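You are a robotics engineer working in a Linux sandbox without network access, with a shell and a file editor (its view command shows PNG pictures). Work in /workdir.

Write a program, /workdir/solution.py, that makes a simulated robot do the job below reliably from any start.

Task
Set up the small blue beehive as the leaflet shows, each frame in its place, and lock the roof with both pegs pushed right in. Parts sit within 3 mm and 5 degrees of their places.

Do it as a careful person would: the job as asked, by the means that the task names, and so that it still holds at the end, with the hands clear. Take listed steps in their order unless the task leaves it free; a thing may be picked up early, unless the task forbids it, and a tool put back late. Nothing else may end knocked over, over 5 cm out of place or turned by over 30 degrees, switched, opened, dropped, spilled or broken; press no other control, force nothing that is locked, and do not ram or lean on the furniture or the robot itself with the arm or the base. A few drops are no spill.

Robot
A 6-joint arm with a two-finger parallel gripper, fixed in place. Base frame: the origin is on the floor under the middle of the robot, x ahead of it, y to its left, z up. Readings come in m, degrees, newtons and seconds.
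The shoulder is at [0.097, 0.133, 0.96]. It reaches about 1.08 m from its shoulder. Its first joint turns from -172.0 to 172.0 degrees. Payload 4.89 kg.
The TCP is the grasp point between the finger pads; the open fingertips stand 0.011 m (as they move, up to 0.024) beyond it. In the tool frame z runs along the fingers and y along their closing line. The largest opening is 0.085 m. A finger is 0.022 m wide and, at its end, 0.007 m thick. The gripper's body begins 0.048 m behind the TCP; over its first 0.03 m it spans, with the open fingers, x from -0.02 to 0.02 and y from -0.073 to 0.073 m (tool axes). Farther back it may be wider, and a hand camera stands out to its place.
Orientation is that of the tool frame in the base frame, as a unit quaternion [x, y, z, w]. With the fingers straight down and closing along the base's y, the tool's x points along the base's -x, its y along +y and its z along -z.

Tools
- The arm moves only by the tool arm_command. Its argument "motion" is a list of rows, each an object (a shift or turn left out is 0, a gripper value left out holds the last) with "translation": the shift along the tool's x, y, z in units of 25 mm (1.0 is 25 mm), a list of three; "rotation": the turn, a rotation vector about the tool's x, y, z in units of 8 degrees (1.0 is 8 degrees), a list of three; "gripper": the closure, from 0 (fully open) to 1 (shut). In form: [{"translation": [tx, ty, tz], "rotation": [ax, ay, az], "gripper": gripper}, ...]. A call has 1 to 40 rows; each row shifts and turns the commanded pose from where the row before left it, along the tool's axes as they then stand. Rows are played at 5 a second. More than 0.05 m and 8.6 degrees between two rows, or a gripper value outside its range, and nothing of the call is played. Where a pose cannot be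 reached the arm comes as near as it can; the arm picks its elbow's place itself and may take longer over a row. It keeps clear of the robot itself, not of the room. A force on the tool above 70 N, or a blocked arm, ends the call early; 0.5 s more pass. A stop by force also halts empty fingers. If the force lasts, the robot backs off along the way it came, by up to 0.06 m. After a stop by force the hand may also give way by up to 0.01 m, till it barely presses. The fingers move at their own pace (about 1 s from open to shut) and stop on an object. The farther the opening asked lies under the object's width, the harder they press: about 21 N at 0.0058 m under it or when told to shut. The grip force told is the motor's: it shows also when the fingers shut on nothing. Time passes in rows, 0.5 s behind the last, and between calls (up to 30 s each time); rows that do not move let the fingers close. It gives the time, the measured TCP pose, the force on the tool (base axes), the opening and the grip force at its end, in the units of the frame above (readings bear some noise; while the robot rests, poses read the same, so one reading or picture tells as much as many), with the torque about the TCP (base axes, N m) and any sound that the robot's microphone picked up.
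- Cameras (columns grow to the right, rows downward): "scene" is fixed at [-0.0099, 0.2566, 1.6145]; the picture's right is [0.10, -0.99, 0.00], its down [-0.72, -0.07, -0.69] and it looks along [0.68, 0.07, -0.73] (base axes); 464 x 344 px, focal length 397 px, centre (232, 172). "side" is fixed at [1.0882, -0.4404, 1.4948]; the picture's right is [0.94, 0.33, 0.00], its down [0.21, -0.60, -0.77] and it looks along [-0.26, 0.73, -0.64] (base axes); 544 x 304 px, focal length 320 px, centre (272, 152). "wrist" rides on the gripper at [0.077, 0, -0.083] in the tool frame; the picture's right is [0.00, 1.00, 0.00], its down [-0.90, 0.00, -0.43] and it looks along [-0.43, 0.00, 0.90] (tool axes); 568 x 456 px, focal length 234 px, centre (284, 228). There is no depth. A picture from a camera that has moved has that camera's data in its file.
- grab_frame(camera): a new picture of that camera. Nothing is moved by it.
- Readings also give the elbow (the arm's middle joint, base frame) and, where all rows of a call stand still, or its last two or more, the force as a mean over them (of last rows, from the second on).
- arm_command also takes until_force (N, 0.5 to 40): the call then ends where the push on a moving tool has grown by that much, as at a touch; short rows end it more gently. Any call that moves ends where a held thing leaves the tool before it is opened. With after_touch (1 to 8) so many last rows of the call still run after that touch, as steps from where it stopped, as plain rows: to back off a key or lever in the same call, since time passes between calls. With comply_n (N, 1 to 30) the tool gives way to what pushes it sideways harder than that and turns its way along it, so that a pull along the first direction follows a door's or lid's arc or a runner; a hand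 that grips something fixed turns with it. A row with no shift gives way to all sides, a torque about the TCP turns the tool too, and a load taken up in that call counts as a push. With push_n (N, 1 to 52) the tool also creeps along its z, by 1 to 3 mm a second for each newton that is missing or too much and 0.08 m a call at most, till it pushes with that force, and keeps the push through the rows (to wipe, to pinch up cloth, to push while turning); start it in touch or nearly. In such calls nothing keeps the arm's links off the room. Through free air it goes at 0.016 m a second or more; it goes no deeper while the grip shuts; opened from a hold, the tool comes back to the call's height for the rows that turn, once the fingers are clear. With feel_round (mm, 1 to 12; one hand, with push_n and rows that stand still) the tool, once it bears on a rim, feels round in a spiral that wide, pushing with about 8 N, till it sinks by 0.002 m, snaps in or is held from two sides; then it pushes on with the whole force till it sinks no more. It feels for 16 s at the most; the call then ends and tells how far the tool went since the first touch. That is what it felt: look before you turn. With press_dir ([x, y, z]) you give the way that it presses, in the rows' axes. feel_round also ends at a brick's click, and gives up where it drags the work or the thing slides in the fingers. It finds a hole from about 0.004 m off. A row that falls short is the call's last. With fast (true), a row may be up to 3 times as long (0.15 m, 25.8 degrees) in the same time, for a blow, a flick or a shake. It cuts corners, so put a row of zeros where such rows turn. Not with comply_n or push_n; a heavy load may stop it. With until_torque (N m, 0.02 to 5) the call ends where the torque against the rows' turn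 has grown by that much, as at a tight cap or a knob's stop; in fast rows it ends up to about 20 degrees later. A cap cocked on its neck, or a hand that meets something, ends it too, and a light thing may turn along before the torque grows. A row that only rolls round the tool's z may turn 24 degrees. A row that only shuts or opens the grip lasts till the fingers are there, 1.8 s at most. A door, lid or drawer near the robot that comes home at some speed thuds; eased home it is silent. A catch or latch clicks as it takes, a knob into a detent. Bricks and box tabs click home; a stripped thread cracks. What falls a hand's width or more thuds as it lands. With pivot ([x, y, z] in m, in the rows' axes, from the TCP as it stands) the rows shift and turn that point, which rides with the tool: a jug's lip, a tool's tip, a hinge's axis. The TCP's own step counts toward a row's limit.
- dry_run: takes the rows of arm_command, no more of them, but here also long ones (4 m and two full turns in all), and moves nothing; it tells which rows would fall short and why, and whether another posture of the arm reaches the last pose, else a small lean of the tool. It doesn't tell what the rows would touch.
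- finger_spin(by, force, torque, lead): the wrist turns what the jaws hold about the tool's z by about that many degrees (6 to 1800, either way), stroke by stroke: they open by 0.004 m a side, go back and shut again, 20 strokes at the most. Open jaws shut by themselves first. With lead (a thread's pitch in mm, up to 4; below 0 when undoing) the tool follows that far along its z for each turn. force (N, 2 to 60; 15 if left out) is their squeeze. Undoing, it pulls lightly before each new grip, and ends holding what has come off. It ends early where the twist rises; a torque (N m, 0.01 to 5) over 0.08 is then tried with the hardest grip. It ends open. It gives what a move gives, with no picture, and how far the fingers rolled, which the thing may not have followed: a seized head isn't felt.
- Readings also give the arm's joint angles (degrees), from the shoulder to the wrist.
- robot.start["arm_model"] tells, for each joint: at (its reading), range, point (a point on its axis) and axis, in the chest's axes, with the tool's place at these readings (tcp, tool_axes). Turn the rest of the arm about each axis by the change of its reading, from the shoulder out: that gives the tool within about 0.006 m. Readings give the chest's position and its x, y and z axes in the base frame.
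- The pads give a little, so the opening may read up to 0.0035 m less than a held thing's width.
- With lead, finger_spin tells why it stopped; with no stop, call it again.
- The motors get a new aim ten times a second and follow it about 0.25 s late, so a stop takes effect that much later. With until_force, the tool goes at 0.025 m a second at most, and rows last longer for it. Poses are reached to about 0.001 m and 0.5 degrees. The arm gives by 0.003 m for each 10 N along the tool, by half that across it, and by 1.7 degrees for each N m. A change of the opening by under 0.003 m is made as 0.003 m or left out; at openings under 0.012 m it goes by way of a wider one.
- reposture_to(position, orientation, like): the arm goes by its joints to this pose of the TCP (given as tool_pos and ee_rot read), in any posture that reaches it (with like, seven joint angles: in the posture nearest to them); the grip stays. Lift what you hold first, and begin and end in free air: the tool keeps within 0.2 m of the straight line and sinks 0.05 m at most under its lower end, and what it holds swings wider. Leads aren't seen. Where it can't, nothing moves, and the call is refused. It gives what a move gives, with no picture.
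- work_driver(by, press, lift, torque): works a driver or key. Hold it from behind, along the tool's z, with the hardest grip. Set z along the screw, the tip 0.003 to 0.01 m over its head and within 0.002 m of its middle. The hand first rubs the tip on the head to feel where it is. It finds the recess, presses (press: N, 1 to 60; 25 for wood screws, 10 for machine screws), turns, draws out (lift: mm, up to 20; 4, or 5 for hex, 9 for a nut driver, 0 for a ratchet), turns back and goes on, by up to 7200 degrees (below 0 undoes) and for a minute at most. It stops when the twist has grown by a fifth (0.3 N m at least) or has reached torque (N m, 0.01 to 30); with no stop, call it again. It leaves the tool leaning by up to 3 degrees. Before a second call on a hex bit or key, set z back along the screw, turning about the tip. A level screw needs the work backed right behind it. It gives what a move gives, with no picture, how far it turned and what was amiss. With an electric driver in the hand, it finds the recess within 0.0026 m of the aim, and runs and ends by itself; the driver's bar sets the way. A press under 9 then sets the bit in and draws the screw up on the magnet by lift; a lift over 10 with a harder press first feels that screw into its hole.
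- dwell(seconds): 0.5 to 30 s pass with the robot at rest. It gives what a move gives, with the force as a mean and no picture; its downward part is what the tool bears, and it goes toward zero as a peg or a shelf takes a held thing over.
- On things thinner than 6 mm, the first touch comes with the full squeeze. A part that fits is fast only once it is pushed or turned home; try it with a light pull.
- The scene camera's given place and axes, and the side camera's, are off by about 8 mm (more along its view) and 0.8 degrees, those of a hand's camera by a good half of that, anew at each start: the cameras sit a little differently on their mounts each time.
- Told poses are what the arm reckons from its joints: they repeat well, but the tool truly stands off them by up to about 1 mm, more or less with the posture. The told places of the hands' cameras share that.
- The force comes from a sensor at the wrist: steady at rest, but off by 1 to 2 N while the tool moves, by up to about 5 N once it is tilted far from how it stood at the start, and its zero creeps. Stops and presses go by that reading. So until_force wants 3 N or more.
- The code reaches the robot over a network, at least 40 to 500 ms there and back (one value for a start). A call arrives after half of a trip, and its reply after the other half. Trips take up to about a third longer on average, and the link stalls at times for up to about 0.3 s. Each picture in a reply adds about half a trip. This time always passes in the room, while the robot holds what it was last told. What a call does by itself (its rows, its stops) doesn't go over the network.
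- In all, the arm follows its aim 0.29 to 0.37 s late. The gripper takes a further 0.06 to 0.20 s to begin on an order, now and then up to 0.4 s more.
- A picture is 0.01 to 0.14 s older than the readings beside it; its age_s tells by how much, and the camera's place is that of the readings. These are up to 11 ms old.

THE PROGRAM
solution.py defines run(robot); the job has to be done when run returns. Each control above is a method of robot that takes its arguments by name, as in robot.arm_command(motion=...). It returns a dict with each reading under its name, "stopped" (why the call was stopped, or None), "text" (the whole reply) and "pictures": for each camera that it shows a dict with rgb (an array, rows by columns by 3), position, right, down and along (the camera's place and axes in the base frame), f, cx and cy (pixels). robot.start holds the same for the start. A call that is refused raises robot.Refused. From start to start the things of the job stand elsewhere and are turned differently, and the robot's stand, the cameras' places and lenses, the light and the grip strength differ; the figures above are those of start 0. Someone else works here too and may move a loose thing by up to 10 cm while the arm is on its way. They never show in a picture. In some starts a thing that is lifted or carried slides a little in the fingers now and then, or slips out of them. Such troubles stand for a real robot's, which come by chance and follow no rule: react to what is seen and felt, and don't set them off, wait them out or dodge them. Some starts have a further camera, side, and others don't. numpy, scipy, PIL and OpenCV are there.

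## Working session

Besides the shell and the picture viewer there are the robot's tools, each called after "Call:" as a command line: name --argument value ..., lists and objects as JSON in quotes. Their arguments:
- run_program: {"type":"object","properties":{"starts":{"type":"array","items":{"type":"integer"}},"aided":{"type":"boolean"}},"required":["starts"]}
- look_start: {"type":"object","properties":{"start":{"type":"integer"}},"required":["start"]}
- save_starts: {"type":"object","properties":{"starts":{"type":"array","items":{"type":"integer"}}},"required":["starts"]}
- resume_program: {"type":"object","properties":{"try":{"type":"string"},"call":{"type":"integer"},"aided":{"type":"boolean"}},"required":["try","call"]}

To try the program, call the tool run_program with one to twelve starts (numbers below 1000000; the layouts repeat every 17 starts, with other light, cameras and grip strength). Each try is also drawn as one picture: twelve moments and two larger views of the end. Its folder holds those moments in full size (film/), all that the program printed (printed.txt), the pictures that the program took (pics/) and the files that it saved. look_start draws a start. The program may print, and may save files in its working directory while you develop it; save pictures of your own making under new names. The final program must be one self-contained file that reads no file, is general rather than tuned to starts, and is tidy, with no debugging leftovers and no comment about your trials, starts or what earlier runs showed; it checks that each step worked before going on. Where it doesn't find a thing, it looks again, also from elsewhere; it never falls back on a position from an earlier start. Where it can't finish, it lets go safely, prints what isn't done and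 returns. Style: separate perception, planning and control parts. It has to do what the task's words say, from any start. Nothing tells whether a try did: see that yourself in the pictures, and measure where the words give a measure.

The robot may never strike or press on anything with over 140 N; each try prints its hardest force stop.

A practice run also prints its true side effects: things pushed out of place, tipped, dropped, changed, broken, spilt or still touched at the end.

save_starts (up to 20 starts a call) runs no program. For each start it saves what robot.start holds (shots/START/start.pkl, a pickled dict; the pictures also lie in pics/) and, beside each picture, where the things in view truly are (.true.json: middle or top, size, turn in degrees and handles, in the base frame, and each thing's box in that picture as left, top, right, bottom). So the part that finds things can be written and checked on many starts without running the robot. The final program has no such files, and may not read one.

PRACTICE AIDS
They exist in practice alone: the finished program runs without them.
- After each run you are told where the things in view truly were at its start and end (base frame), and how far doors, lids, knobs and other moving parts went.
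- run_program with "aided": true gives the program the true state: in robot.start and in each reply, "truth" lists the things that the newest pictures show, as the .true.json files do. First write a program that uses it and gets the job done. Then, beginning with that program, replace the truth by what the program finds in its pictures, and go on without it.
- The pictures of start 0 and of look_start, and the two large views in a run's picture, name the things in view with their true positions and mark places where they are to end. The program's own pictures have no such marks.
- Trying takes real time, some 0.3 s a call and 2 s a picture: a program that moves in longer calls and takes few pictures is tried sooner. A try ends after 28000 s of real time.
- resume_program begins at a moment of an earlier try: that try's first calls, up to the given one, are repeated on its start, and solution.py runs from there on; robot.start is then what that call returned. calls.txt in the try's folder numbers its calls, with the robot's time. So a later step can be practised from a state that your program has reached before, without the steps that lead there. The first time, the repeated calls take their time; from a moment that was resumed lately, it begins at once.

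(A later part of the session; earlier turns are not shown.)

View /workdir/v/s0_scene.png

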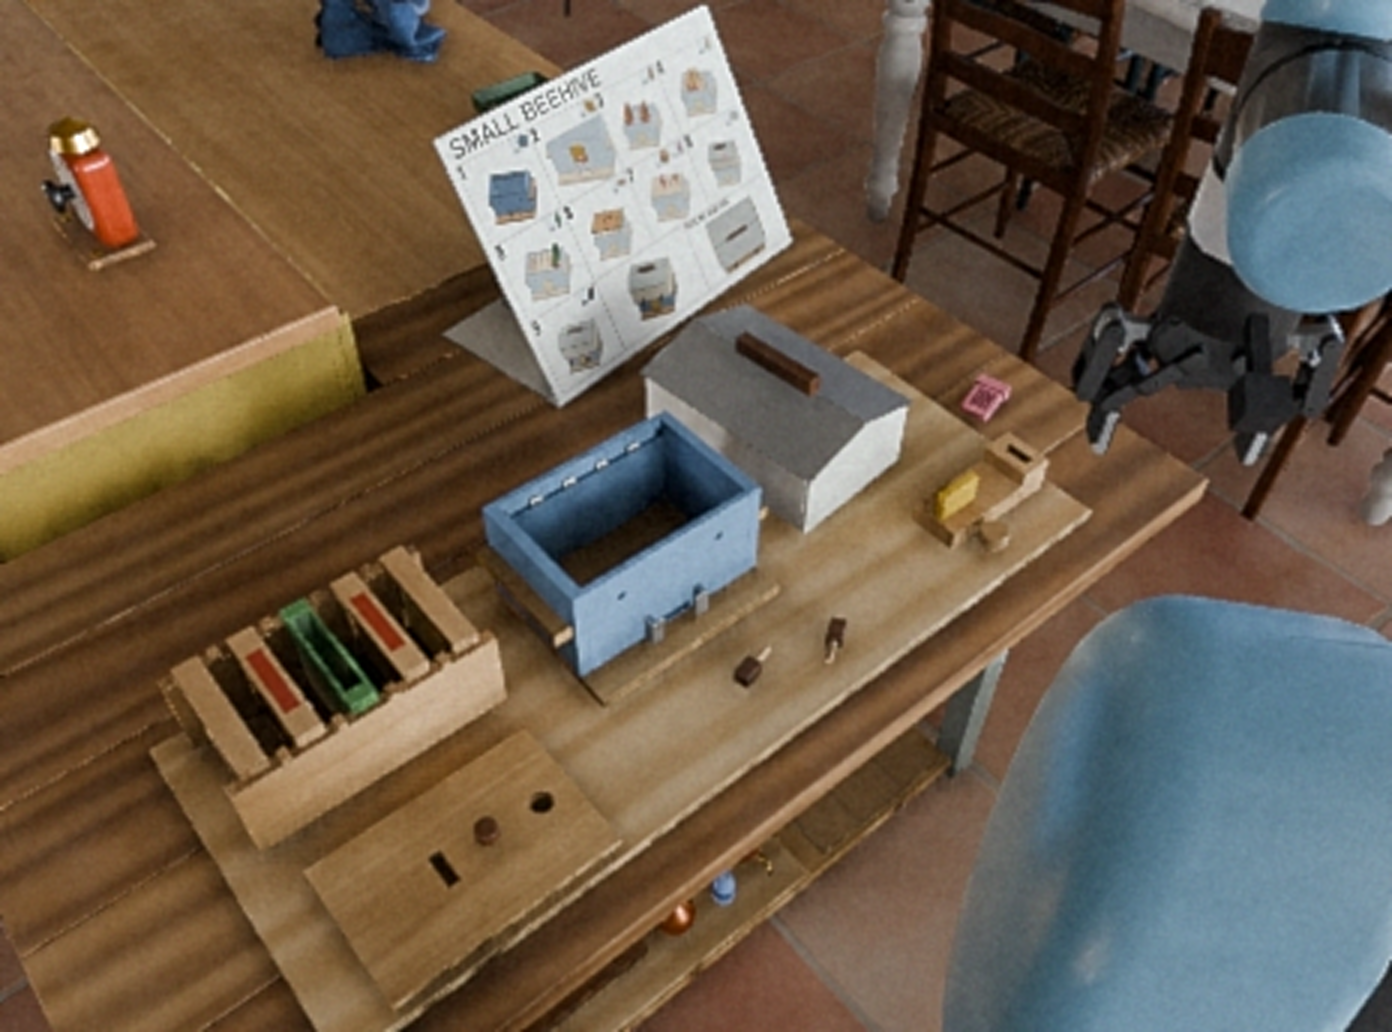

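View /workdir/v/s0_side.png

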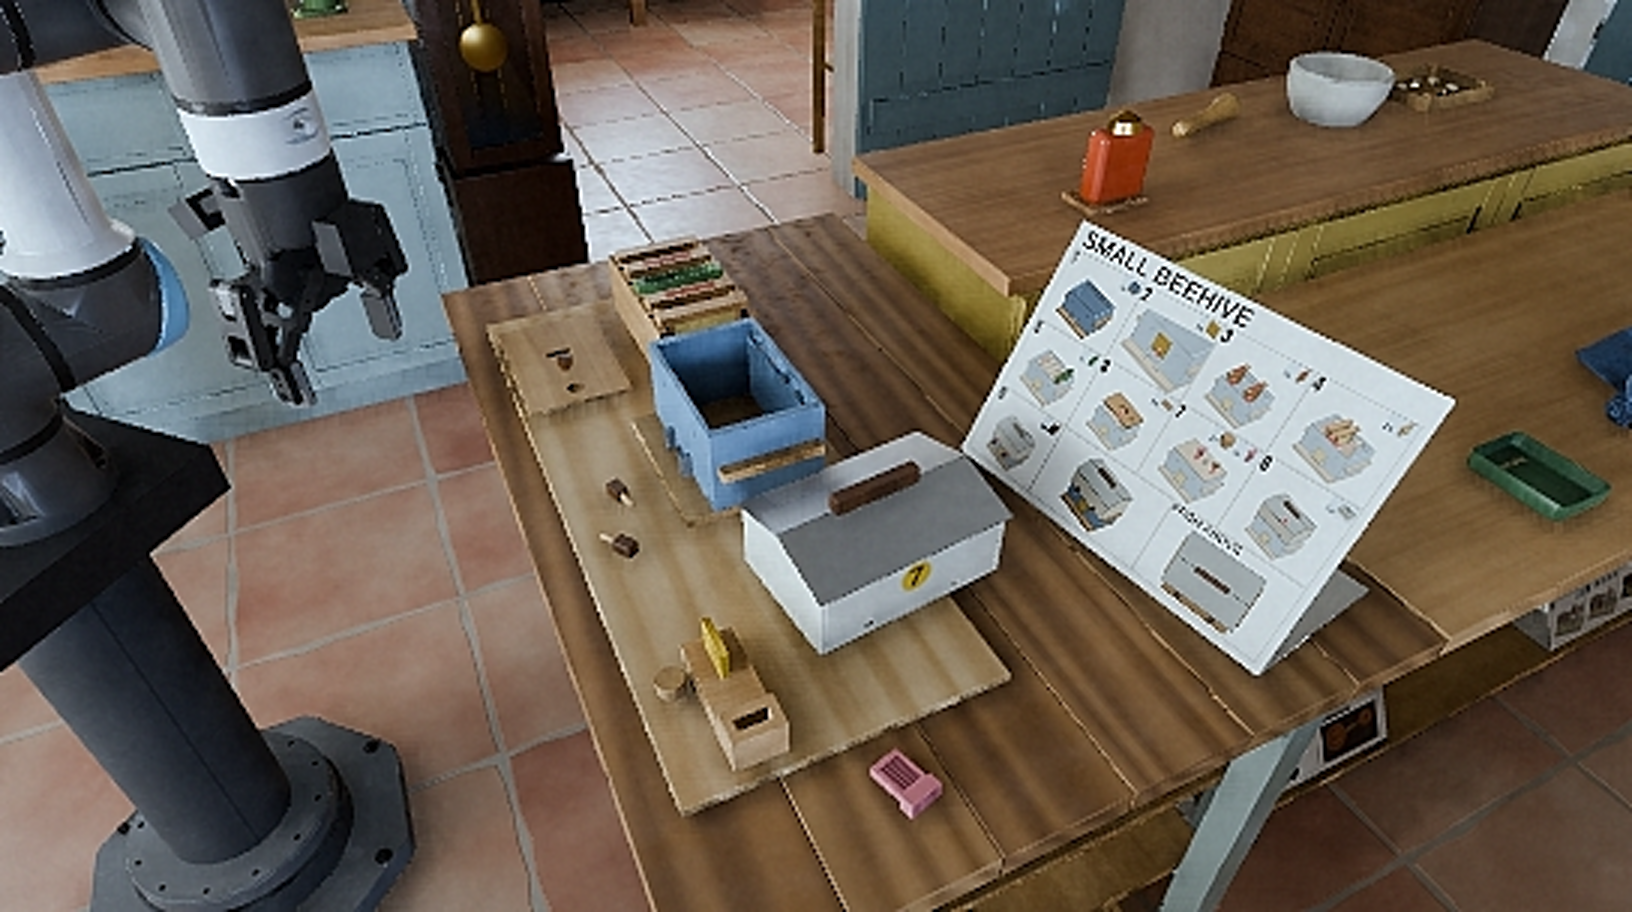

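```bash
cd /workdir; python3 -c "
import pickle,cv2,json,numpy as np
from PIL import Image
for i in range(17):
    th={}
    for c in ['scene','side','wrist']:
        for t in json.load(open(f'shots/{i}/pics/000_{c}.true.json'))['things']:
            th[(t['name'],tuple(t['centre']))]=t
    print('---',i)
    for k in sorted(th):
        t=th[k]; print('  ',t['name'],t['centre'],t['size'],t['yaw'],t['tilt'],{a:b for a,b in t.items() if a not in ('name','centre','size','yaw','tilt','box','foot_top_z')})
ims=[]
for i in range(17):
    s=pickle.load(open(f'shots/{i}/start.pkl','rb'))
    a=s['pictures']['scene']['rgb'].copy()
    cv2.putText(a,str(i),(5,25),0,0.9,(255,255,0),2)
    ims.append(a)
ims.append(np.zeros_like(ims[0]))
for k in range(2):
    g=np.vstack([np.hstack(ims[k*9+r*3:k*9+r*3+3]) for r in range(3)])
    Image.fromarray(cv2.resize(g,None,fx=1.4,fy=1.4,interpolation=cv2.INTER_CUBIC)).save(f'v/grid{k}.png')
"
```

```text
--- 0
   cork bung [0.79, 0.028, 0.763] [0.028, 0.028, 0.023] 105.0 0 {}
   crown board [0.414, 0.463, 0.766] [0.204, 0.134, 0.029] -45.0 0 {}
   entrance gate [0.819, 0.065, 0.778] [0.048, 0.008, 0.052] -45.0 0 {}
   frame feeder [0.534, 0.591, 0.806] [0.022, 0.12, 0.085] -45.0 0 {}
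   hive roof [0.914, 0.248, 0.811] [0.228, 0.162, 0.118] 51.0 0 {}
   pale wax frame [0.469, 0.656, 0.806] [0.022, 0.12, 0.085] -45.0 0 {}
   pale wax frame [0.599, 0.525, 0.806] [0.022, 0.12, 0.085] -45.0 0 {}
   queen cage [1.015, 0.016, 0.747] [0.016, 0.036, 0.054] 150.0 86 {}
   red-marked honey frame [0.501, 0.623, 0.806] [0.022, 0.12, 0.085] -45.0 0 {}
   red-marked honey frame [0.566, 0.558, 0.806] [0.022, 0.12, 0.085] -45.0 0 {}
   roof peg [0.62, 0.25, 0.76] [0.016, 0.045, 0.016] -121.0 0 {}
   roof peg [0.651, 0.18, 0.76] [0.016, 0.045, 0.016] 79.0 0 {}
--- 1
   cork bung [0.74, 0.149, 0.763] [0.028, 0.028, 0.023] -44.0 0 {}
   crown board [0.303, 0.634, 0.766] [0.204, 0.134, 0.029] -22.0 0 {}
   entrance gate [0.783, 0.171, 0.778] [0.048, 0.008, 0.052] -45.0 0 {}
   frame feeder [0.498, 0.697, 0.806] [0.022, 0.12, 0.085] -45.0 0 {}
   hive roof [0.923, 0.272, 0.811] [0.228, 0.162, 0.118] 132.0 0 {}
   pale wax frame [0.433, 0.762, 0.806] [0.022, 0.12, 0.085] -45.0 0 {}
   pale wax frame [0.563, 0.632, 0.806] [0.022, 0.12, 0.085] -45.0 0 {}
   queen cage [0.899, 0.033, 0.747] [0.016, 0.036, 0.054] 137.0 86 {}
   red-marked honey frame [0.466, 0.729, 0.806] [0.022, 0.12, 0.085] -45.0 0 {}
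   red-marked honey frame [0.531, 0.664, 0.806] [0.022, 0.12, 0.085] -45.0 0 {}
   roof peg [0.628, 0.305, 0.76] [0.016, 0.045, 0.016] 86.0 0 {}
   roof peg [0.745, 0.286, 0.76] [0.016, 0.045, 0.016] 48.0 0 {}
--- 2
   cork bung [0.774, 0.107, 0.763] [0.028, 0.028, 0.023] 136.0 0 {}
   crown board [0.328, 0.506, 0.766] [0.204, 0.134, 0.029] -44.0 0 {}
   entrance gate [0.819, 0.065, 0.778] [0.048, 0.008, 0.052] -45.0 0 {}
   frame feeder [0.534, 0.59, 0.806] [0.022, 0.12, 0.085] -45.0 0 {}
   hive board [0.668, 0.336, 0.791] [0.84, 0.33, 0.102] -45.0 0 {}
   hive body [0.695, 0.363, 0.81] [0.236, 0.167, 0.116] -45.0 0 {}
   hive roof [0.911, 0.254, 0.811] [0.228, 0.162, 0.118] -143.0 0 {}
   pale wax frame [0.469, 0.655, 0.806] [0.022, 0.12, 0.085] -45.0 0 {}
   pale wax frame [0.599, 0.525, 0.806] [0.022, 0.12, 0.085] -45.0 0 {}
   queen cage [0.909, 0.039, 0.779] [0.016, 0.036, 0.054] -35.0 0 {}
   red-marked honey frame [0.501, 0.623, 0.806] [0.022, 0.12, 0.085] -45.0 0 {}
   red-marked honey frame [0.566, 0.558, 0.806] [0.022, 0.12, 0.085] -45.0 0 {}
   roof peg [0.628, 0.173, 0.76] [0.016, 0.045, 0.016] 93.0 0 {}
   roof peg [0.739, 0.143, 0.76] [0.016, 0.045, 0.016] 3.0 0 {}
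--- 3
   cork bung [0.584, 0.01, 0.763] [0.028, 0.028, 0.023] 77.0 0 {}
   crown board [0.272, 0.392, 0.766] [0.204, 0.134, 0.029] -45.0 0 {}
   entrance gate [0.677, -0.006, 0.778] [0.048, 0.008, 0.052] -45.0 0 {}
   frame feeder [0.392, 0.52, 0.806] [0.022, 0.12, 0.085] -45.0 0 {}
   hive board [0.527, 0.265, 0.791] [0.84, 0.33, 0.102] -45.0 0 {}
   hive body [0.554, 0.292, 0.81] [0.236, 0.167, 0.116] -45.0 0 {}
   hive roof [0.842, 0.156, 0.811] [0.228, 0.162, 0.118] 88.0 0 {}
   pale wax frame [0.327, 0.585, 0.806] [0.022, 0.12, 0.085] -45.0 0 {}
   pale wax frame [0.457, 0.455, 0.806] [0.022, 0.12, 0.085] -45.0 0 {}
   queen cage [0.692, -0.125, 0.779] [0.016, 0.036, 0.054] -104.0 0 {}
   red-marked honey frame [0.36, 0.552, 0.806] [0.022, 0.12, 0.085] -45.0 0 {}
   red-marked honey frame [0.425, 0.487, 0.806] [0.022, 0.12, 0.085] -45.0 0 {}
   roof peg [0.535, 0.142, 0.76] [0.016, 0.045, 0.016] 29.0 0 {}
   roof peg [0.579, 0.063, 0.76] [0.016, 0.045, 0.016] -45.0 0 {}
--- 4
   cork bung [0.851, 0.153, 0.763] [0.028, 0.028, 0.023] 138.0 0 {}
   crown board [0.449, 0.499, 0.766] [0.204, 0.134, 0.029] -45.0 0 {}
   entrance gate [0.854, 0.1, 0.778] [0.048, 0.008, 0.052] -45.0 0 {}
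   frame feeder [0.569, 0.626, 0.806] [0.022, 0.12, 0.085] -45.0 0 {}
   hive roof [0.957, 0.275, 0.811] [0.228, 0.162, 0.118] 52.0 0 {}
   pale wax frame [0.504, 0.691, 0.806] [0.022, 0.12, 0.085] -45.0 0 {}
   pale wax frame [0.634, 0.561, 0.806] [0.022, 0.12, 0.085] -45.0 0 {}
   queen cage [0.957, 0.038, 0.779] [0.016, 0.036, 0.054] -25.0 0 {}
   red-marked honey frame [0.537, 0.658, 0.806] [0.022, 0.12, 0.085] -45.0 0 {}
   red-marked honey frame [0.602, 0.593, 0.806] [0.022, 0.12, 0.085] -45.0 0 {}
   roof peg [0.611, 0.222, 0.76] [0.016, 0.045, 0.016] 126.0 0 {}
   roof peg [0.691, 0.206, 0.76] [0.016, 0.045, 0.016] 57.0 0 {}
--- 5
   cork bung [0.856, 0.109, 0.763] [0.028, 0.028, 0.023] -146.0 0 {}
   crown board [0.416, 0.433, 0.766] [0.204, 0.134, 0.029] 134.0 0 {}
   entrance gate [0.819, 0.065, 0.778] [0.048, 0.008, 0.052] -45.0 0 {}
   frame feeder [0.534, 0.59, 0.806] [0.022, 0.12, 0.085] -45.0 0 {}
   hive roof [0.942, 0.25, 0.811] [0.228, 0.162, 0.118] -51.0 0 {}
   pale wax frame [0.469, 0.655, 0.806] [0.022, 0.12, 0.085] -45.0 0 {}
   pale wax frame [0.599, 0.525, 0.806] [0.022, 0.12, 0.085] -45.0 0 {}
   queen cage [0.796, -0.023, 0.779] [0.016, 0.036, 0.054] -109.0 0 {}
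   red-marked honey frame [0.501, 0.623, 0.806] [0.022, 0.12, 0.085] -45.0 0 {}
   red-marked honey frame [0.566, 0.558, 0.806] [0.022, 0.12, 0.085] -45.0 0 {}
   roof peg [0.681, 0.221, 0.76] [0.016, 0.045, 0.016] -140.0 0 {}
   roof peg [0.764, 0.145, 0.76] [0.016, 0.045, 0.016] -129.0 0 {}
--- 6
   cork bung [0.686, -0.045, 0.763] [0.028, 0.028, 0.023] 93.0 0 {}
   crown board [0.301, 0.385, 0.766] [0.204, 0.134, 0.029] 135.0 0 {}
   entrance gate [0.748, -0.006, 0.778] [0.048, 0.008, 0.052] -45.0 0 {}
   frame feeder [0.463, 0.52, 0.806] [0.022, 0.12, 0.085] -45.0 0 {}
   hive roof [0.906, 0.135, 0.811] [0.228, 0.162, 0.118] -168.0 0 {}
   pale wax frame [0.398, 0.585, 0.806] [0.022, 0.12, 0.085] -45.0 0 {}
   pale wax frame [0.528, 0.455, 0.806] [0.022, 0.12, 0.085] -45.0 0 {}
   queen cage [0.851, -0.053, 0.779] [0.016, 0.036, 0.054] 77.0 0 {}
   red-marked honey frame [0.431, 0.552, 0.806] [0.022, 0.12, 0.085] -45.0 0 {}
   red-marked honey frame [0.496, 0.487, 0.806] [0.022, 0.12, 0.085] -45.0 0 {}
   roof peg [0.566, 0.08, 0.76] [0.016, 0.045, 0.016] 94.0 0 {}
   roof peg [0.617, 0.029, 0.76] [0.016, 0.045, 0.016] -122.0 0 {}
--- 7
   cork bung [0.622, 0.12, 0.763] [0.028, 0.028, 0.023] 146.0 0 {}
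   crown board [0.189, 0.609, 0.766] [0.204, 0.134, 0.029] -40.0 0 {}
   entrance gate [0.677, 0.136, 0.778] [0.048, 0.008, 0.052] -45.0 0 {}
   frame feeder [0.392, 0.661, 0.806] [0.022, 0.12, 0.085] -45.0 0 {}
   hive body [0.554, 0.434, 0.81] [0.236, 0.167, 0.116] -45.0 0 {}
   hive roof [0.852, 0.302, 0.811] [0.228, 0.162, 0.118] 148.0 0 {}
   pale wax frame [0.327, 0.726, 0.806] [0.022, 0.12, 0.085] -45.0 0 {}
   pale wax frame [0.457, 0.596, 0.806] [0.022, 0.12, 0.085] -45.0 0 {}
   queen cage [0.655, 0.052, 0.779] [0.016, 0.036, 0.054] 104.0 0 {}
   red-marked honey frame [0.36, 0.694, 0.806] [0.022, 0.12, 0.085] -45.0 0 {}
   red-marked honey frame [0.425, 0.629, 0.806] [0.022, 0.12, 0.085] -45.0 0 {}
   roof peg [0.547, 0.236, 0.76] [0.016, 0.045, 0.016] -45.0 0 {}
   roof peg [0.595, 0.225, 0.76] [0.016, 0.045, 0.016] -87.0 0 {}
--- 8
   cork bung [0.58, 0.057, 0.763] [0.028, 0.028, 0.023] -45.0 0 {}
   crown board [0.233, 0.453, 0.766] [0.204, 0.134, 0.029] -32.0 0 {}
   entrance gate [0.642, 0.03, 0.778] [0.048, 0.008, 0.052] -45.0 0 {}
   frame feeder [0.357, 0.555, 0.806] [0.022, 0.12, 0.085] -45.0 0 {}
   hive roof [0.8, 0.168, 0.811] [0.228, 0.162, 0.118] 51.0 0 {}
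   pale wax frame [0.292, 0.62, 0.806] [0.022, 0.12, 0.085] -45.0 0 {}
   pale wax frame [0.422, 0.49, 0.806] [0.022, 0.12, 0.085] -45.0 0 {}
   queen cage [0.591, 0.143, 0.779] [0.016, 0.036, 0.054] 6.0 0 {}
   red-marked honey frame [0.325, 0.588, 0.806] [0.022, 0.12, 0.085] -45.0 0 {}
   red-marked honey frame [0.39, 0.523, 0.806] [0.022, 0.12, 0.085] -45.0 0 {}
   roof peg [0.465, 0.139, 0.76] [0.016, 0.045, 0.016] -120.0 0 {}
   roof peg [0.532, 0.068, 0.76] [0.016, 0.045, 0.016] 148.0 0 {}
--- 9
   cork bung [0.748, 0.132, 0.763] [0.028, 0.028, 0.023] -1.0 0 {}
   crown board [0.414, 0.534, 0.766] [0.204, 0.134, 0.029] -45.0 0 {}
   entrance gate [0.819, 0.136, 0.778] [0.048, 0.008, 0.052] -45.0 0 {}
   frame feeder [0.534, 0.661, 0.806] [0.022, 0.12, 0.085] -45.0 0 {}
   hive body [0.695, 0.434, 0.81] [0.236, 0.167, 0.116] -45.0 0 {}
   hive roof [0.991, 0.277, 0.811] [0.228, 0.162, 0.118] 8.0 0 {}
   pale wax frame [0.469, 0.726, 0.806] [0.022, 0.12, 0.085] -45.0 0 {}
   pale wax frame [0.599, 0.596, 0.806] [0.022, 0.12, 0.085] -45.0 0 {}
   queen cage [0.867, 0.026, 0.779] [0.016, 0.036, 0.054] -17.0 0 {}
   red-marked honey frame [0.501, 0.694, 0.806] [0.022, 0.12, 0.085] -45.0 0 {}
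   red-marked honey frame [0.566, 0.629, 0.806] [0.022, 0.12, 0.085] -45.0 0 {}
   roof peg [0.663, 0.256, 0.76] [0.016, 0.045, 0.016] 83.0 0 {}
   roof peg [0.757, 0.259, 0.76] [0.016, 0.045, 0.016] 138.0 0 {}
--- 10
   cork bung [0.617, 0.139, 0.763] [0.028, 0.028, 0.023] -95.0 0 {}
   crown board [0.201, 0.463, 0.766] [0.204, 0.134, 0.029] -45.0 0 {}
   entrance gate [0.607, 0.065, 0.778] [0.048, 0.008, 0.052] -45.0 0 {}
   frame feeder [0.322, 0.59, 0.806] [0.022, 0.12, 0.085] -45.0 0 {}
   hive board [0.456, 0.336, 0.791] [0.84, 0.33, 0.102] -45.0 0 {}
   hive body [0.483, 0.363, 0.81] [0.236, 0.167, 0.116] -45.0 0 {}
   hive roof [0.752, 0.219, 0.811] [0.228, 0.162, 0.118] -62.0 0 {}
   pale wax frame [0.257, 0.656, 0.806] [0.022, 0.12, 0.085] -45.0 0 {}
   pale wax frame [0.387, 0.525, 0.806] [0.022, 0.12, 0.085] -45.0 0 {}
   queen cage [0.719, 0.015, 0.779] [0.016, 0.036, 0.054] -131.0 0 {}
   red-marked honey frame [0.289, 0.623, 0.806] [0.022, 0.12, 0.085] -45.0 0 {}
   red-marked honey frame [0.354, 0.558, 0.806] [0.022, 0.12, 0.085] -45.0 0 {}
   roof peg [0.459, 0.2, 0.76] [0.016, 0.045, 0.016] -137.0 0 {}
   roof peg [0.552, 0.187, 0.76] [0.016, 0.045, 0.016] 144.0 0 {}
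--- 11
   cork bung [0.718, 0.141, 0.763] [0.028, 0.028, 0.023] -148.0 0 {}
   crown board [0.351, 0.634, 0.766] [0.204, 0.134, 0.029] 138.0 0 {}
   entrance gate [0.748, 0.206, 0.778] [0.048, 0.008, 0.052] -45.0 0 {}
   frame feeder [0.463, 0.732, 0.806] [0.022, 0.12, 0.085] -45.0 0 {}
   hive roof [0.894, 0.361, 0.811] [0.228, 0.162, 0.118] 137.0 0 {}
   pale wax frame [0.398, 0.797, 0.806] [0.022, 0.12, 0.085] -45.0 0 {}
   pale wax frame [0.528, 0.667, 0.806] [0.022, 0.12, 0.085] -45.0 0 {}
   queen cage [0.843, 0.059, 0.747] [0.016, 0.036, 0.054] 129.0 86 {}
   red-marked honey frame [0.431, 0.764, 0.806] [0.022, 0.12, 0.085] -45.0 0 {}
   red-marked honey frame [0.496, 0.699, 0.806] [0.022, 0.12, 0.085] -45.0 0 {}
   roof peg [0.565, 0.332, 0.76] [0.016, 0.045, 0.016] 10.0 0 {}
   roof peg [0.722, 0.362, 0.76] [0.016, 0.045, 0.016] -14.0 0 {}
--- 12
   cork bung [0.572, 0.026, 0.763] [0.028, 0.028, 0.023] 115.0 0 {}
   crown board [0.221, 0.465, 0.766] [0.204, 0.134, 0.029] -35.0 0 {}
   entrance gate [0.607, 0.065, 0.778] [0.048, 0.008, 0.052] -45.0 0 {}
   frame feeder [0.322, 0.59, 0.806] [0.022, 0.12, 0.085] -45.0 0 {}
   hive roof [0.67, 0.185, 0.811] [0.228, 0.162, 0.118] -55.0 0 {}
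   pale wax frame [0.257, 0.656, 0.806] [0.022, 0.12, 0.085] -45.0 0 {}
   pale wax frame [0.387, 0.525, 0.806] [0.022, 0.12, 0.085] -45.0 0 {}
   queen cage [0.665, -0.047, 0.779] [0.016, 0.036, 0.054] -96.0 0 {}
   red-marked honey frame [0.289, 0.623, 0.806] [0.022, 0.12, 0.085] -45.0 0 {}
   red-marked honey frame [0.354, 0.558, 0.806] [0.022, 0.12, 0.085] -45.0 0 {}
   roof peg [0.448, 0.202, 0.76] [0.016, 0.045, 0.016] 34.0 0 {}
   roof peg [0.508, 0.133, 0.76] [0.016, 0.045, 0.016] -45.0 0 {}
--- 13
   cork bung [0.689, 0.068, 0.763] [0.028, 0.028, 0.023] -121.0 0 {}
   crown board [0.247, 0.55, 0.766] [0.204, 0.134, 0.029] 109.0 0 {}
   entrance gate [0.713, 0.101, 0.778] [0.048, 0.008, 0.052] -45.0 0 {}
   frame feeder [0.428, 0.626, 0.806] [0.022, 0.12, 0.085] -45.0 0 {}
   hive board [0.562, 0.371, 0.791] [0.84, 0.33, 0.102] -45.0 0 {}
   hive body [0.589, 0.399, 0.81] [0.236, 0.167, 0.116] -45.0 0 {}
   hive roof [0.85, 0.26, 0.811] [0.228, 0.162, 0.118] -93.0 0 {}
   pale wax frame [0.363, 0.691, 0.806] [0.022, 0.12, 0.085] -45.0 0 {}
   pale wax frame [0.493, 0.561, 0.806] [0.022, 0.12, 0.085] -45.0 0 {}
   queen cage [0.559, 0.148, 0.779] [0.016, 0.036, 0.054] 85.0 0 {}
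   red-marked honey frame [0.395, 0.658, 0.806] [0.022, 0.12, 0.085] -45.0 0 {}
   red-marked honey frame [0.46, 0.593, 0.806] [0.022, 0.12, 0.085] -45.0 0 {}
   roof peg [0.52, 0.191, 0.76] [0.016, 0.045, 0.016] -98.0 0 {}
   roof peg [0.627, 0.175, 0.76] [0.016, 0.045, 0.016] -60.0 0 {}
--- 14
   cork bung [0.726, 0.145, 0.763] [0.028, 0.028, 0.023] 168.0 0 {}
   crown board [0.323, 0.596, 0.766] [0.204, 0.134, 0.029] -50.0 0 {}
   entrance gate [0.783, 0.171, 0.778] [0.048, 0.008, 0.052] -45.0 0 {}
   frame feeder [0.499, 0.697, 0.806] [0.022, 0.12, 0.085] -45.0 0 {}
   hive roof [0.901, 0.32, 0.811] [0.228, 0.162, 0.118] -133.0 0 {}
   pale wax frame [0.433, 0.762, 0.806] [0.022, 0.12, 0.085] -45.0 0 {}
   pale wax frame [0.564, 0.631, 0.806] [0.022, 0.12, 0.085] -45.0 0 {}
   queen cage [0.776, 0.103, 0.779] [0.016, 0.036, 0.054] 174.0 0 {}
   red-marked honey frame [0.466, 0.729, 0.806] [0.022, 0.12, 0.085] -45.0 0 {}
   red-marked honey frame [0.531, 0.664, 0.806] [0.022, 0.12, 0.085] -45.0 0 {}
   roof peg [0.594, 0.349, 0.76] [0.016, 0.045, 0.016] -7.0 0 {}
   roof peg [0.699, 0.216, 0.76] [0.016, 0.045, 0.016] -140.0 0 {}
--- 15
   cork bung [0.645, 0.075, 0.763] [0.028, 0.028, 0.023] -30.0 0 {}
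   crown board [0.343, 0.463, 0.766] [0.204, 0.134, 0.029] -45.0 0 {}
   entrance gate [0.748, 0.065, 0.778] [0.048, 0.008, 0.052] -45.0 0 {}
   frame feeder [0.463, 0.59, 0.806] [0.022, 0.12, 0.085] -45.0 0 {}
   hive roof [0.923, 0.215, 0.811] [0.228, 0.162, 0.118] -162.0 0 {}
   pale wax frame [0.398, 0.655, 0.806] [0.022, 0.12, 0.085] -45.0 0 {}
   pale wax frame [0.528, 0.525, 0.806] [0.022, 0.12, 0.085] -45.0 0 {}
   queen cage [0.822, 0.071, 0.779] [0.016, 0.036, 0.054] 74.0 0 {}
   red-marked honey frame [0.431, 0.623, 0.806] [0.022, 0.12, 0.085] -45.0 0 {}
   red-marked honey frame [0.496, 0.558, 0.806] [0.022, 0.12, 0.085] -45.0 0 {}
   roof peg [0.58, 0.191, 0.76] [0.016, 0.045, 0.016] 82.0 0 {}
   roof peg [0.693, 0.16, 0.76] [0.016, 0.045, 0.016] -15.0 0 {}
--- 16
   cork bung [0.779, 0.027, 0.763] [0.028, 0.028, 0.023] -102.0 0 {}
   crown board [0.449, 0.428, 0.766] [0.204, 0.134, 0.029] -45.0 0 {}
   entrance gate [0.854, 0.03, 0.778] [0.048, 0.008, 0.052] -45.0 0 {}
   frame feeder [0.569, 0.555, 0.806] [0.022, 0.12, 0.085] -45.0 0 {}
   hive roof [0.989, 0.147, 0.811] [0.228, 0.162, 0.118] 86.0 0 {}
   pale wax frame [0.504, 0.62, 0.806] [0.022, 0.12, 0.085] -45.0 0 {}
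   pale wax frame [0.634, 0.49, 0.806] [0.022, 0.12, 0.085] -45.0 0 {}
   queen cage [0.888, -0.103, 0.779] [0.016, 0.036, 0.054] -73.0 0 {}
   red-marked honey frame [0.537, 0.588, 0.806] [0.022, 0.12, 0.085] -45.0 0 {}
   red-marked honey frame [0.602, 0.523, 0.806] [0.022, 0.12, 0.085] -45.0 0 {}
   roof peg [0.67, 0.19, 0.76] [0.016, 0.045, 0.016] 161.0 0 {}
   roof peg [0.73, 0.064, 0.76] [0.016, 0.045, 0.016] -36.0 0 {}
```

View /workdir/v/grid0.png

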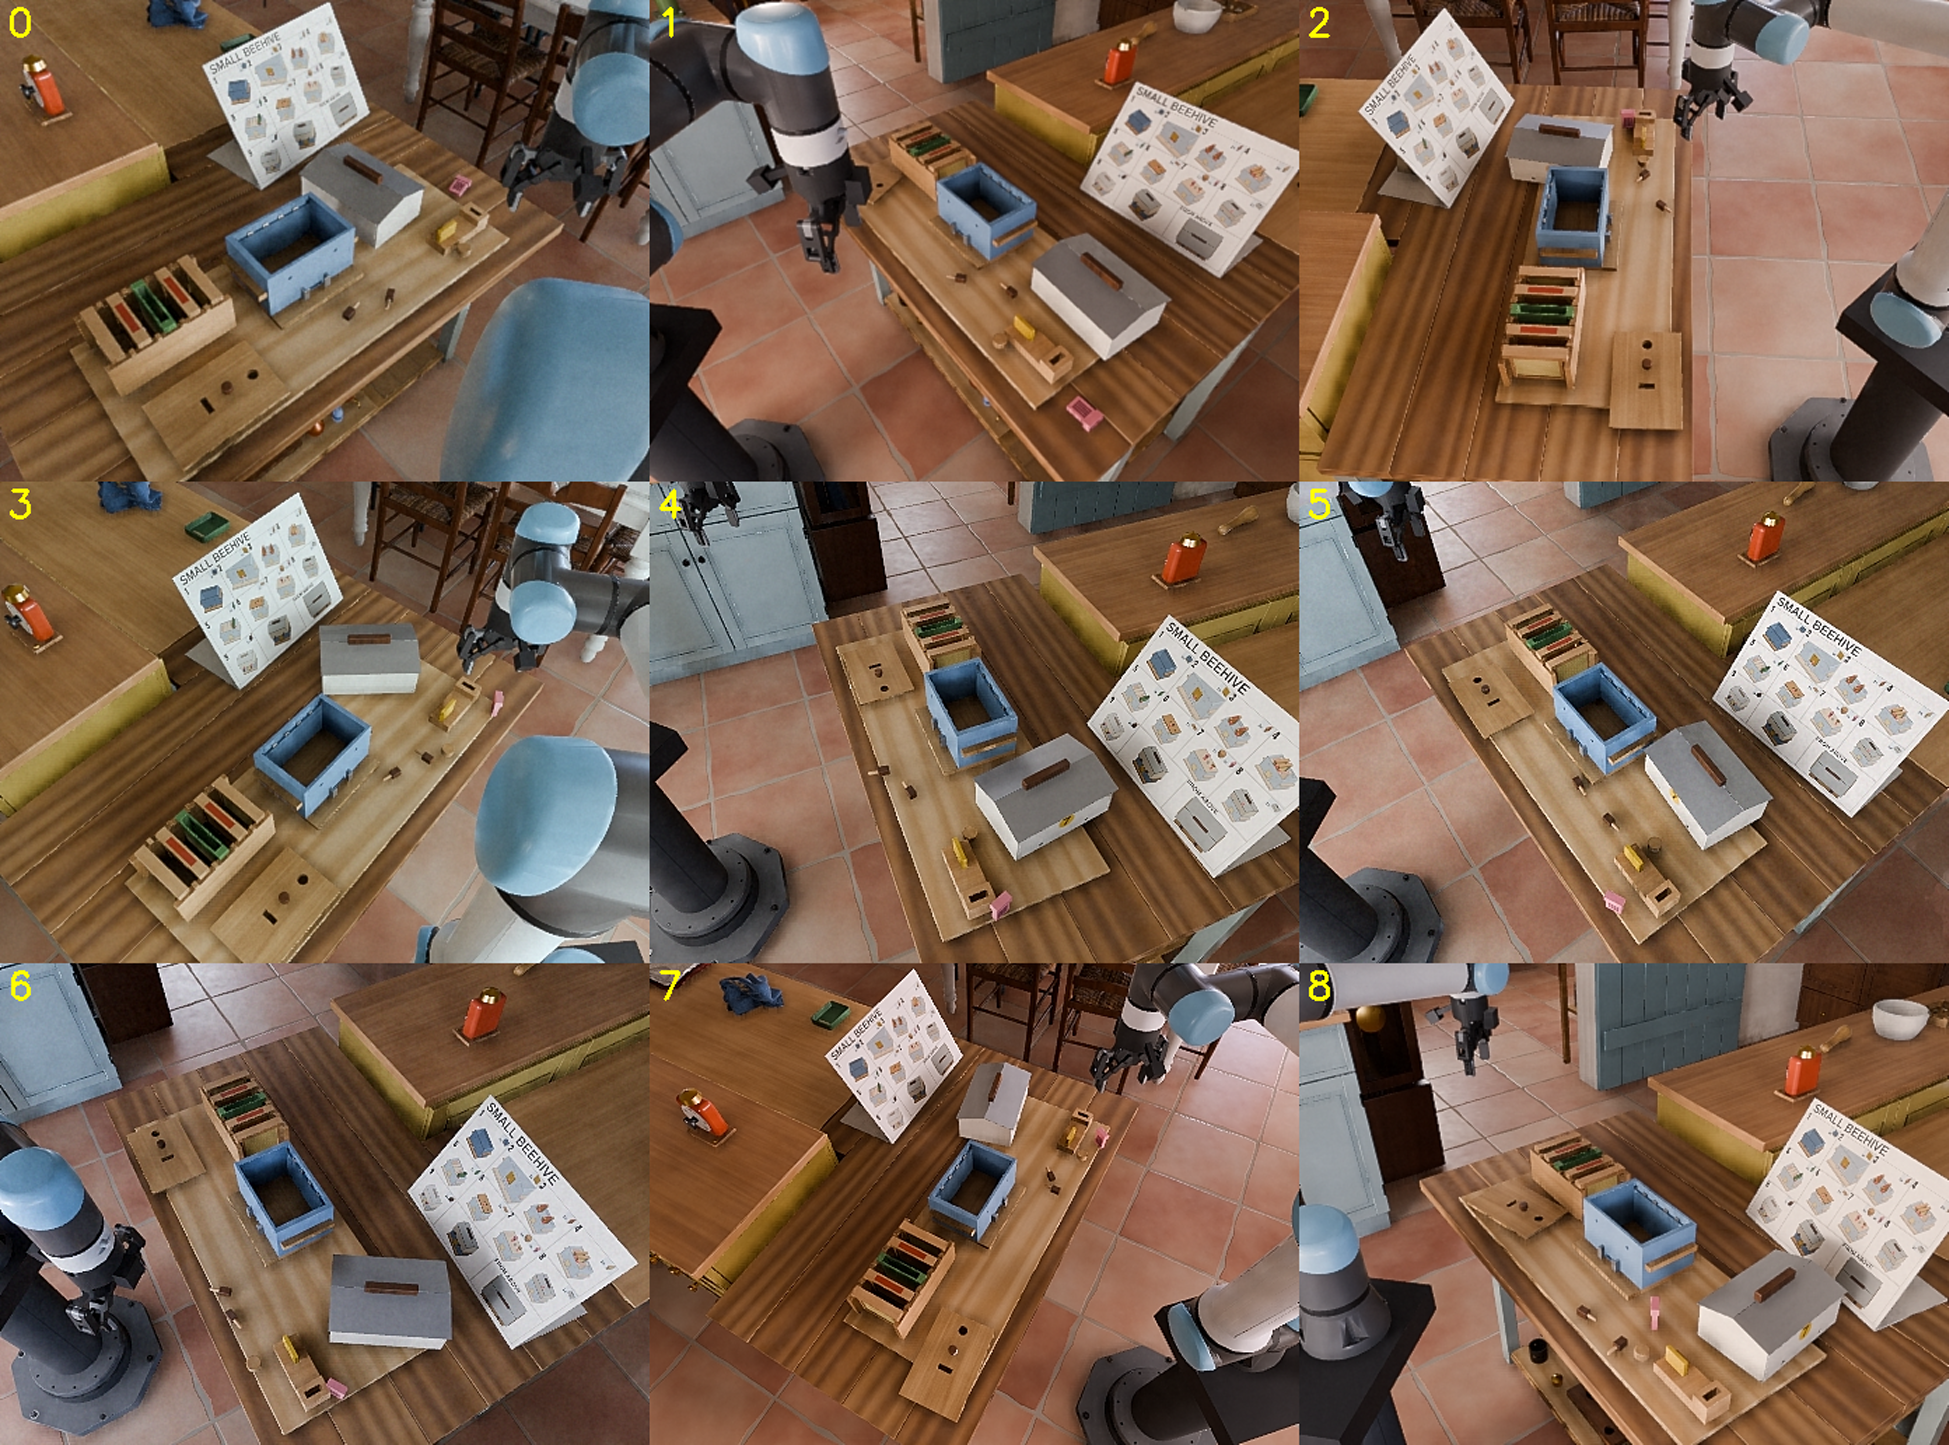

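View /workdir/v/grid1.png

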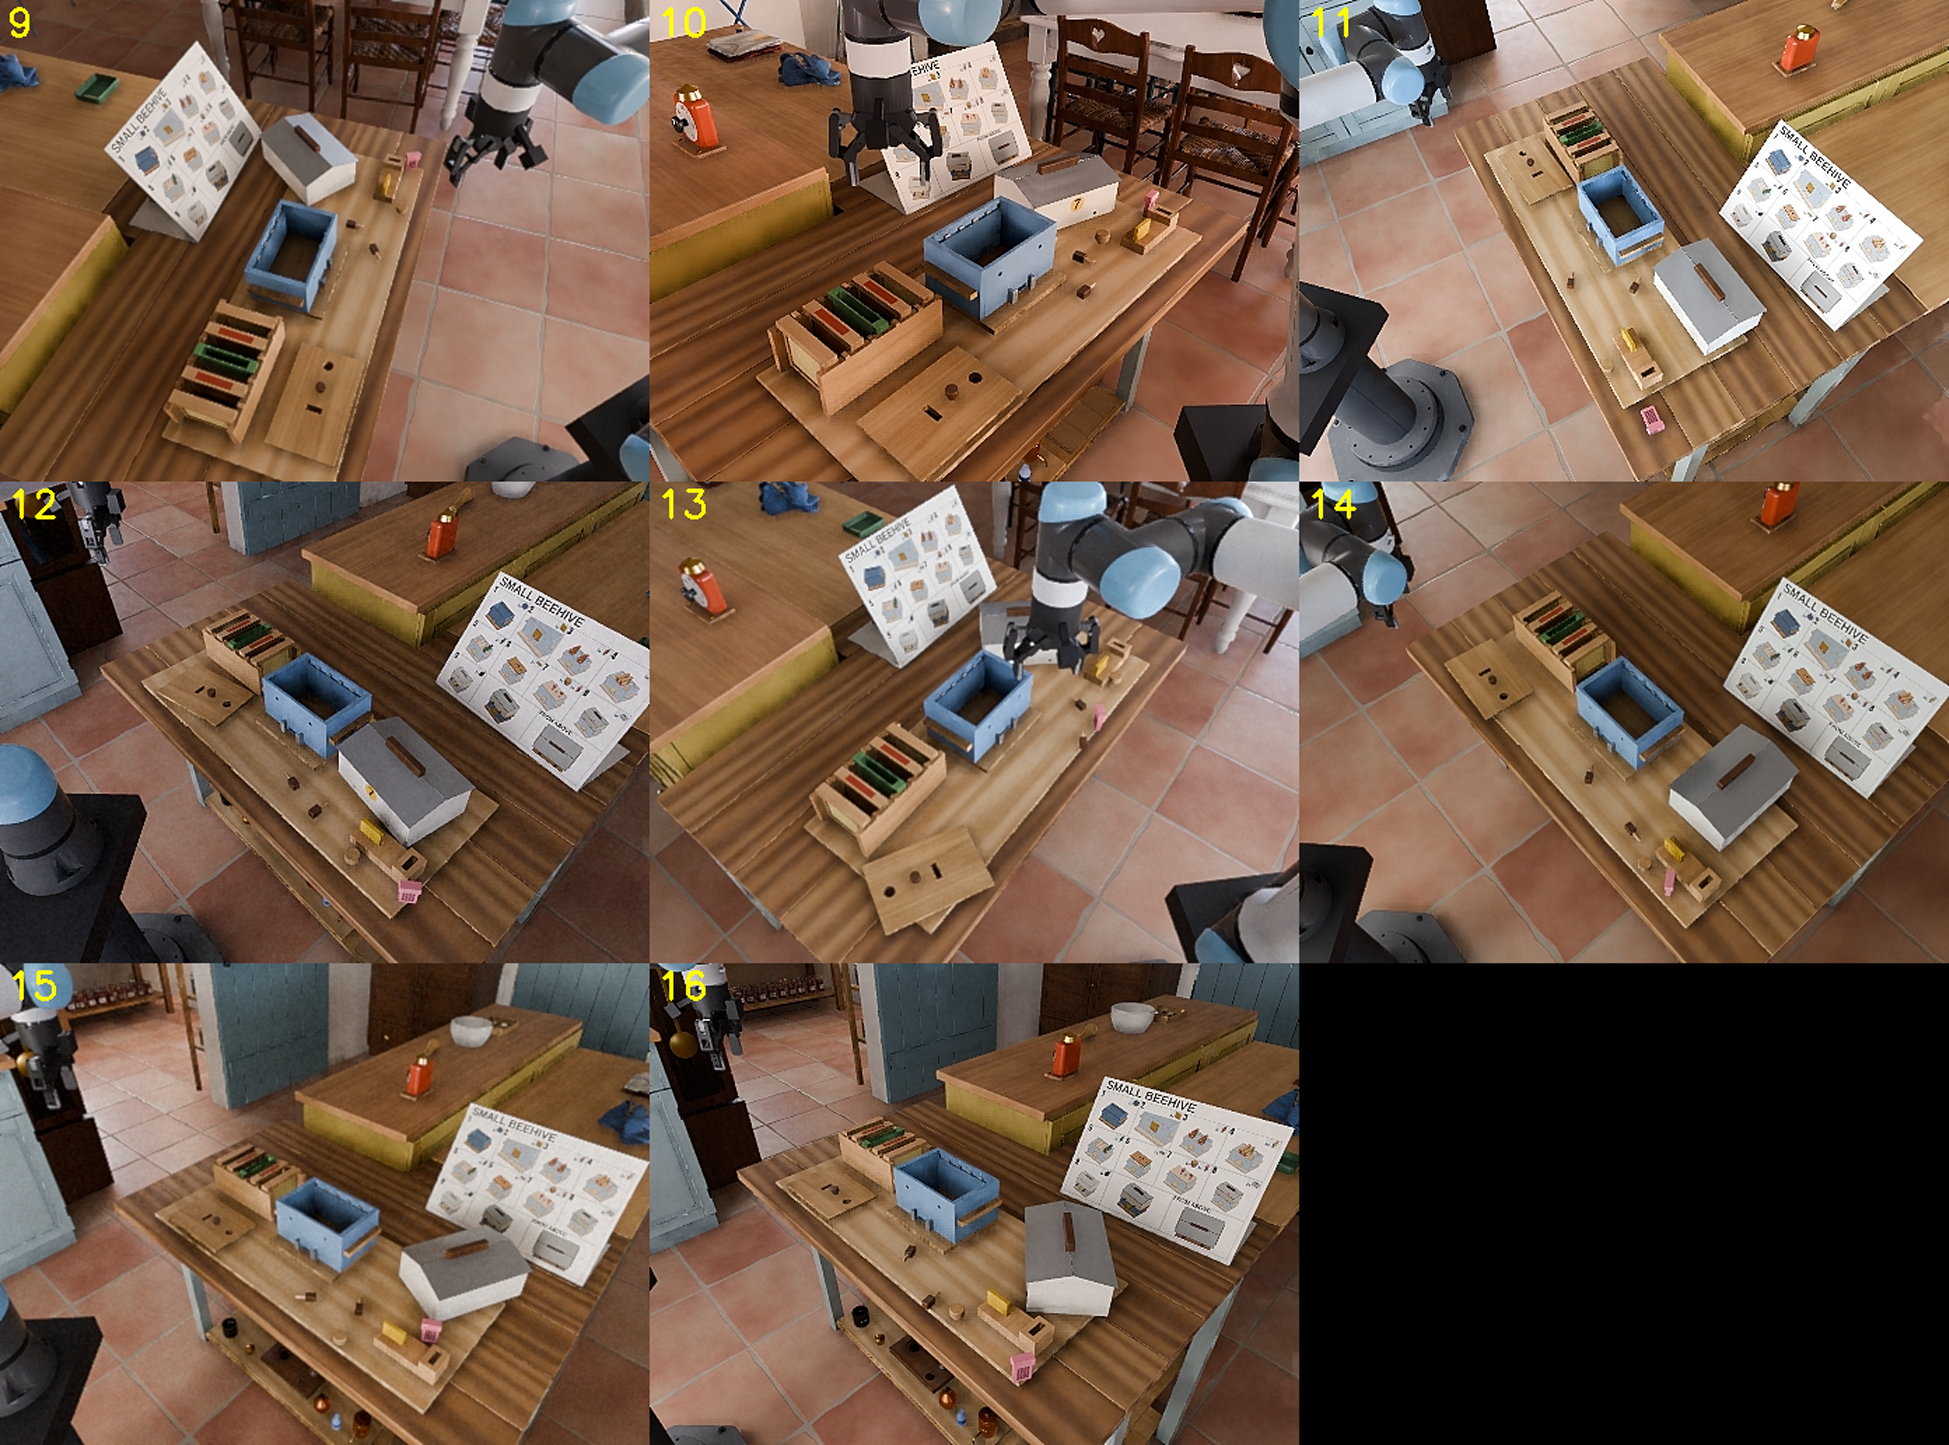

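```bash
cd /workdir; cat > tools.py <<'EOF'
import pickle, json, numpy as np, cv2
from PIL import Image
def ray(p,u,v):
    d=np.array(p['along'])+np.array(p['right'])*(u-p['cx'])/p['f']+np.array(p['down'])*(v-p['cy'])/p['f']
    return np.array(p['position']),d/np.linalg.norm(d)
def tri(rays):
    A=np.zeros((3,3));b=np.zeros(3)
    for o,d in rays:
        M=np.eye(3)-np.outer(d,d);A+=M;b+=M@o
    return np.linalg.solve(A,b)
def load(path):
    p=json.load(open(path[:-4]+'.json')); 
    for k in ('position','right','down','along'): p[k]=np.array(p[k])
    p['rgb']=np.array(Image.open(path).convert('RGB')); return p
def save(a,name,s=1):
    Image.fromarray(cv2.resize(a,None,fx=s,fy=s,interpolation=cv2.INTER_CUBIC)).save(name)
EOF
python3 -c "
from tools import *
s=pickle.load(open('shots/0/start.pkl','rb'))['pictures']
A=[(435,138),(707,5),(793,242),(558,403)];B=[(1087,220),(1455,400),(1258,675),(962,448)]
c=np.sqrt(.5);R=np.array([[c,c,0],[-c,c,0],[0,0,1]])
for a,b in zip(A,B):
    P=tri([ray(s['scene'],a[0]/3,a[1]/3),ray(s['side'],b[0]/3,b[1]/3)]);print(P, R.T@(P-[0.695,0.363,0]))
"
```

```text
[1.04382952 0.62243475 1.00767805] [0.06321165 0.43010778 1.00767805]
[1.38995653 0.3838242  1.00241892] [0.47668354 0.50613341 1.00241892]
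[1.30338636 0.26000886 0.73737963] [0.50301985 0.35736839 0.73737963]
[0.95474339 0.50192444 0.74395037] [0.0854319  0.28190073 0.74395037]
```

```bash
cd /workdir; cat > base_explore.py <<'EOF'
import numpy as np, pickle
from scipy.spatial.transform import Rotation as Rot
def unit(v): v=np.array(v,float); return v/np.linalg.norm(v)
def Rz(a): return Rot.from_euler('z',a,degrees=True).as_matrix()
CAM=np.array([0.077,0,-0.083]); CR=np.array([[0,1,0],[-0.9023,0,-0.4311],[-0.4311,0,0.9023]]).T
class Arm:
    def __init__(s,robot):
        s.r=robot; s.take(robot.start); s.g=0.0
    def take(s,r):
        s.last=r; s.p=np.array(r['tool_pos']); s.R=Rot.from_quat(r['ee_rot']).as_matrix()
    def rows(s,p,R,step=0.04,ang=8.0,p0=None,R0=None):
        p0=s.p if p0 is None else p0; R0=s.R if R0 is None else R0
        rv=Rot.from_matrix(R0.T@R).as_rotvec()
        n=max(1,int(np.ceil(max(np.linalg.norm(p-p0)/step,np.degrees(np.linalg.norm(rv))/ang))))
        out=[];Rc=R0
        for i in range(n):
            out.append({'translation':(Rc.T@(p-p0)/n/0.025).tolist(),'rotation':(np.degrees(rv)/n/8).tolist()})
            Rc=Rc@Rot.from_rotvec(rv/n).as_matrix()
        return out
    def go(s,p,R=None,step=0.04,**kw):
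        R=s.R if R is None else R; p=np.array(p,float)
        rows=s.rows(p,R,step)
        while rows:
            r=s.r.arm_command(motion=rows[:40],**kw); rows=rows[40:]; s.take(r)
            if r['stopped']: break
        print('go err',np.round((s.p-p)*1000,1),np.round(np.degrees(Rot.from_matrix(R.T@s.R).as_rotvec()),2),r['stopped'],r['joint angles'],list(r['pictures']))
        return r
def cam_pose(pos,along,right):
    a=unit(along); r=unit(np.array(right)-a*np.dot(a,right)); d=np.cross(a,r)
    R=np.column_stack([r,d,a])@CR.T
    return np.array(pos)-R@CAM,R
EOF
cat base_explore.py > solution.py; cat >> solution.py <<'EOF'
def run(robot):
    A=Arm(robot)
    H=Rz(-45); O=np.array([0.483,0.363,0])
    W=lambda p:O+H@np.array(p,float)
    TL,TR,BL=W([0.063,0.43,1.005]),W([0.477,0.506,1.005]),W([0.085,0.282,0.742])
    ex=unit(TR-TL); ey=unit(BL-TL); n=np.cross(ex,ey)
    print(n)
    A.go(A.p+[0,0,0.08])
    def look(u,v,d,tilt=0):
        c=TL+ex*u+ey*v
        a=Rot.from_rotvec(-ex*np.radians(tilt)).apply(n)
        p,R=cam_pose(c-a*d,a,ex)
        r=A.go(p,R)
        return r
    r=look(0.21,0.10,0.30,10); print(r['text'])
    for u in (0.06,0.16,0.26,0.36): look(u,0.06,0.17,15)
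    for u in (0.36,0.26,0.16,0.06): look(u,0.15,0.17,20)
    for u in (0.06,0.16,0.28): look(u,0.24,0.17,30)
    r=robot.grab_frame(camera='wrist'); print(r.keys(), r['text'])
EOF
```

```text
(no output)
```

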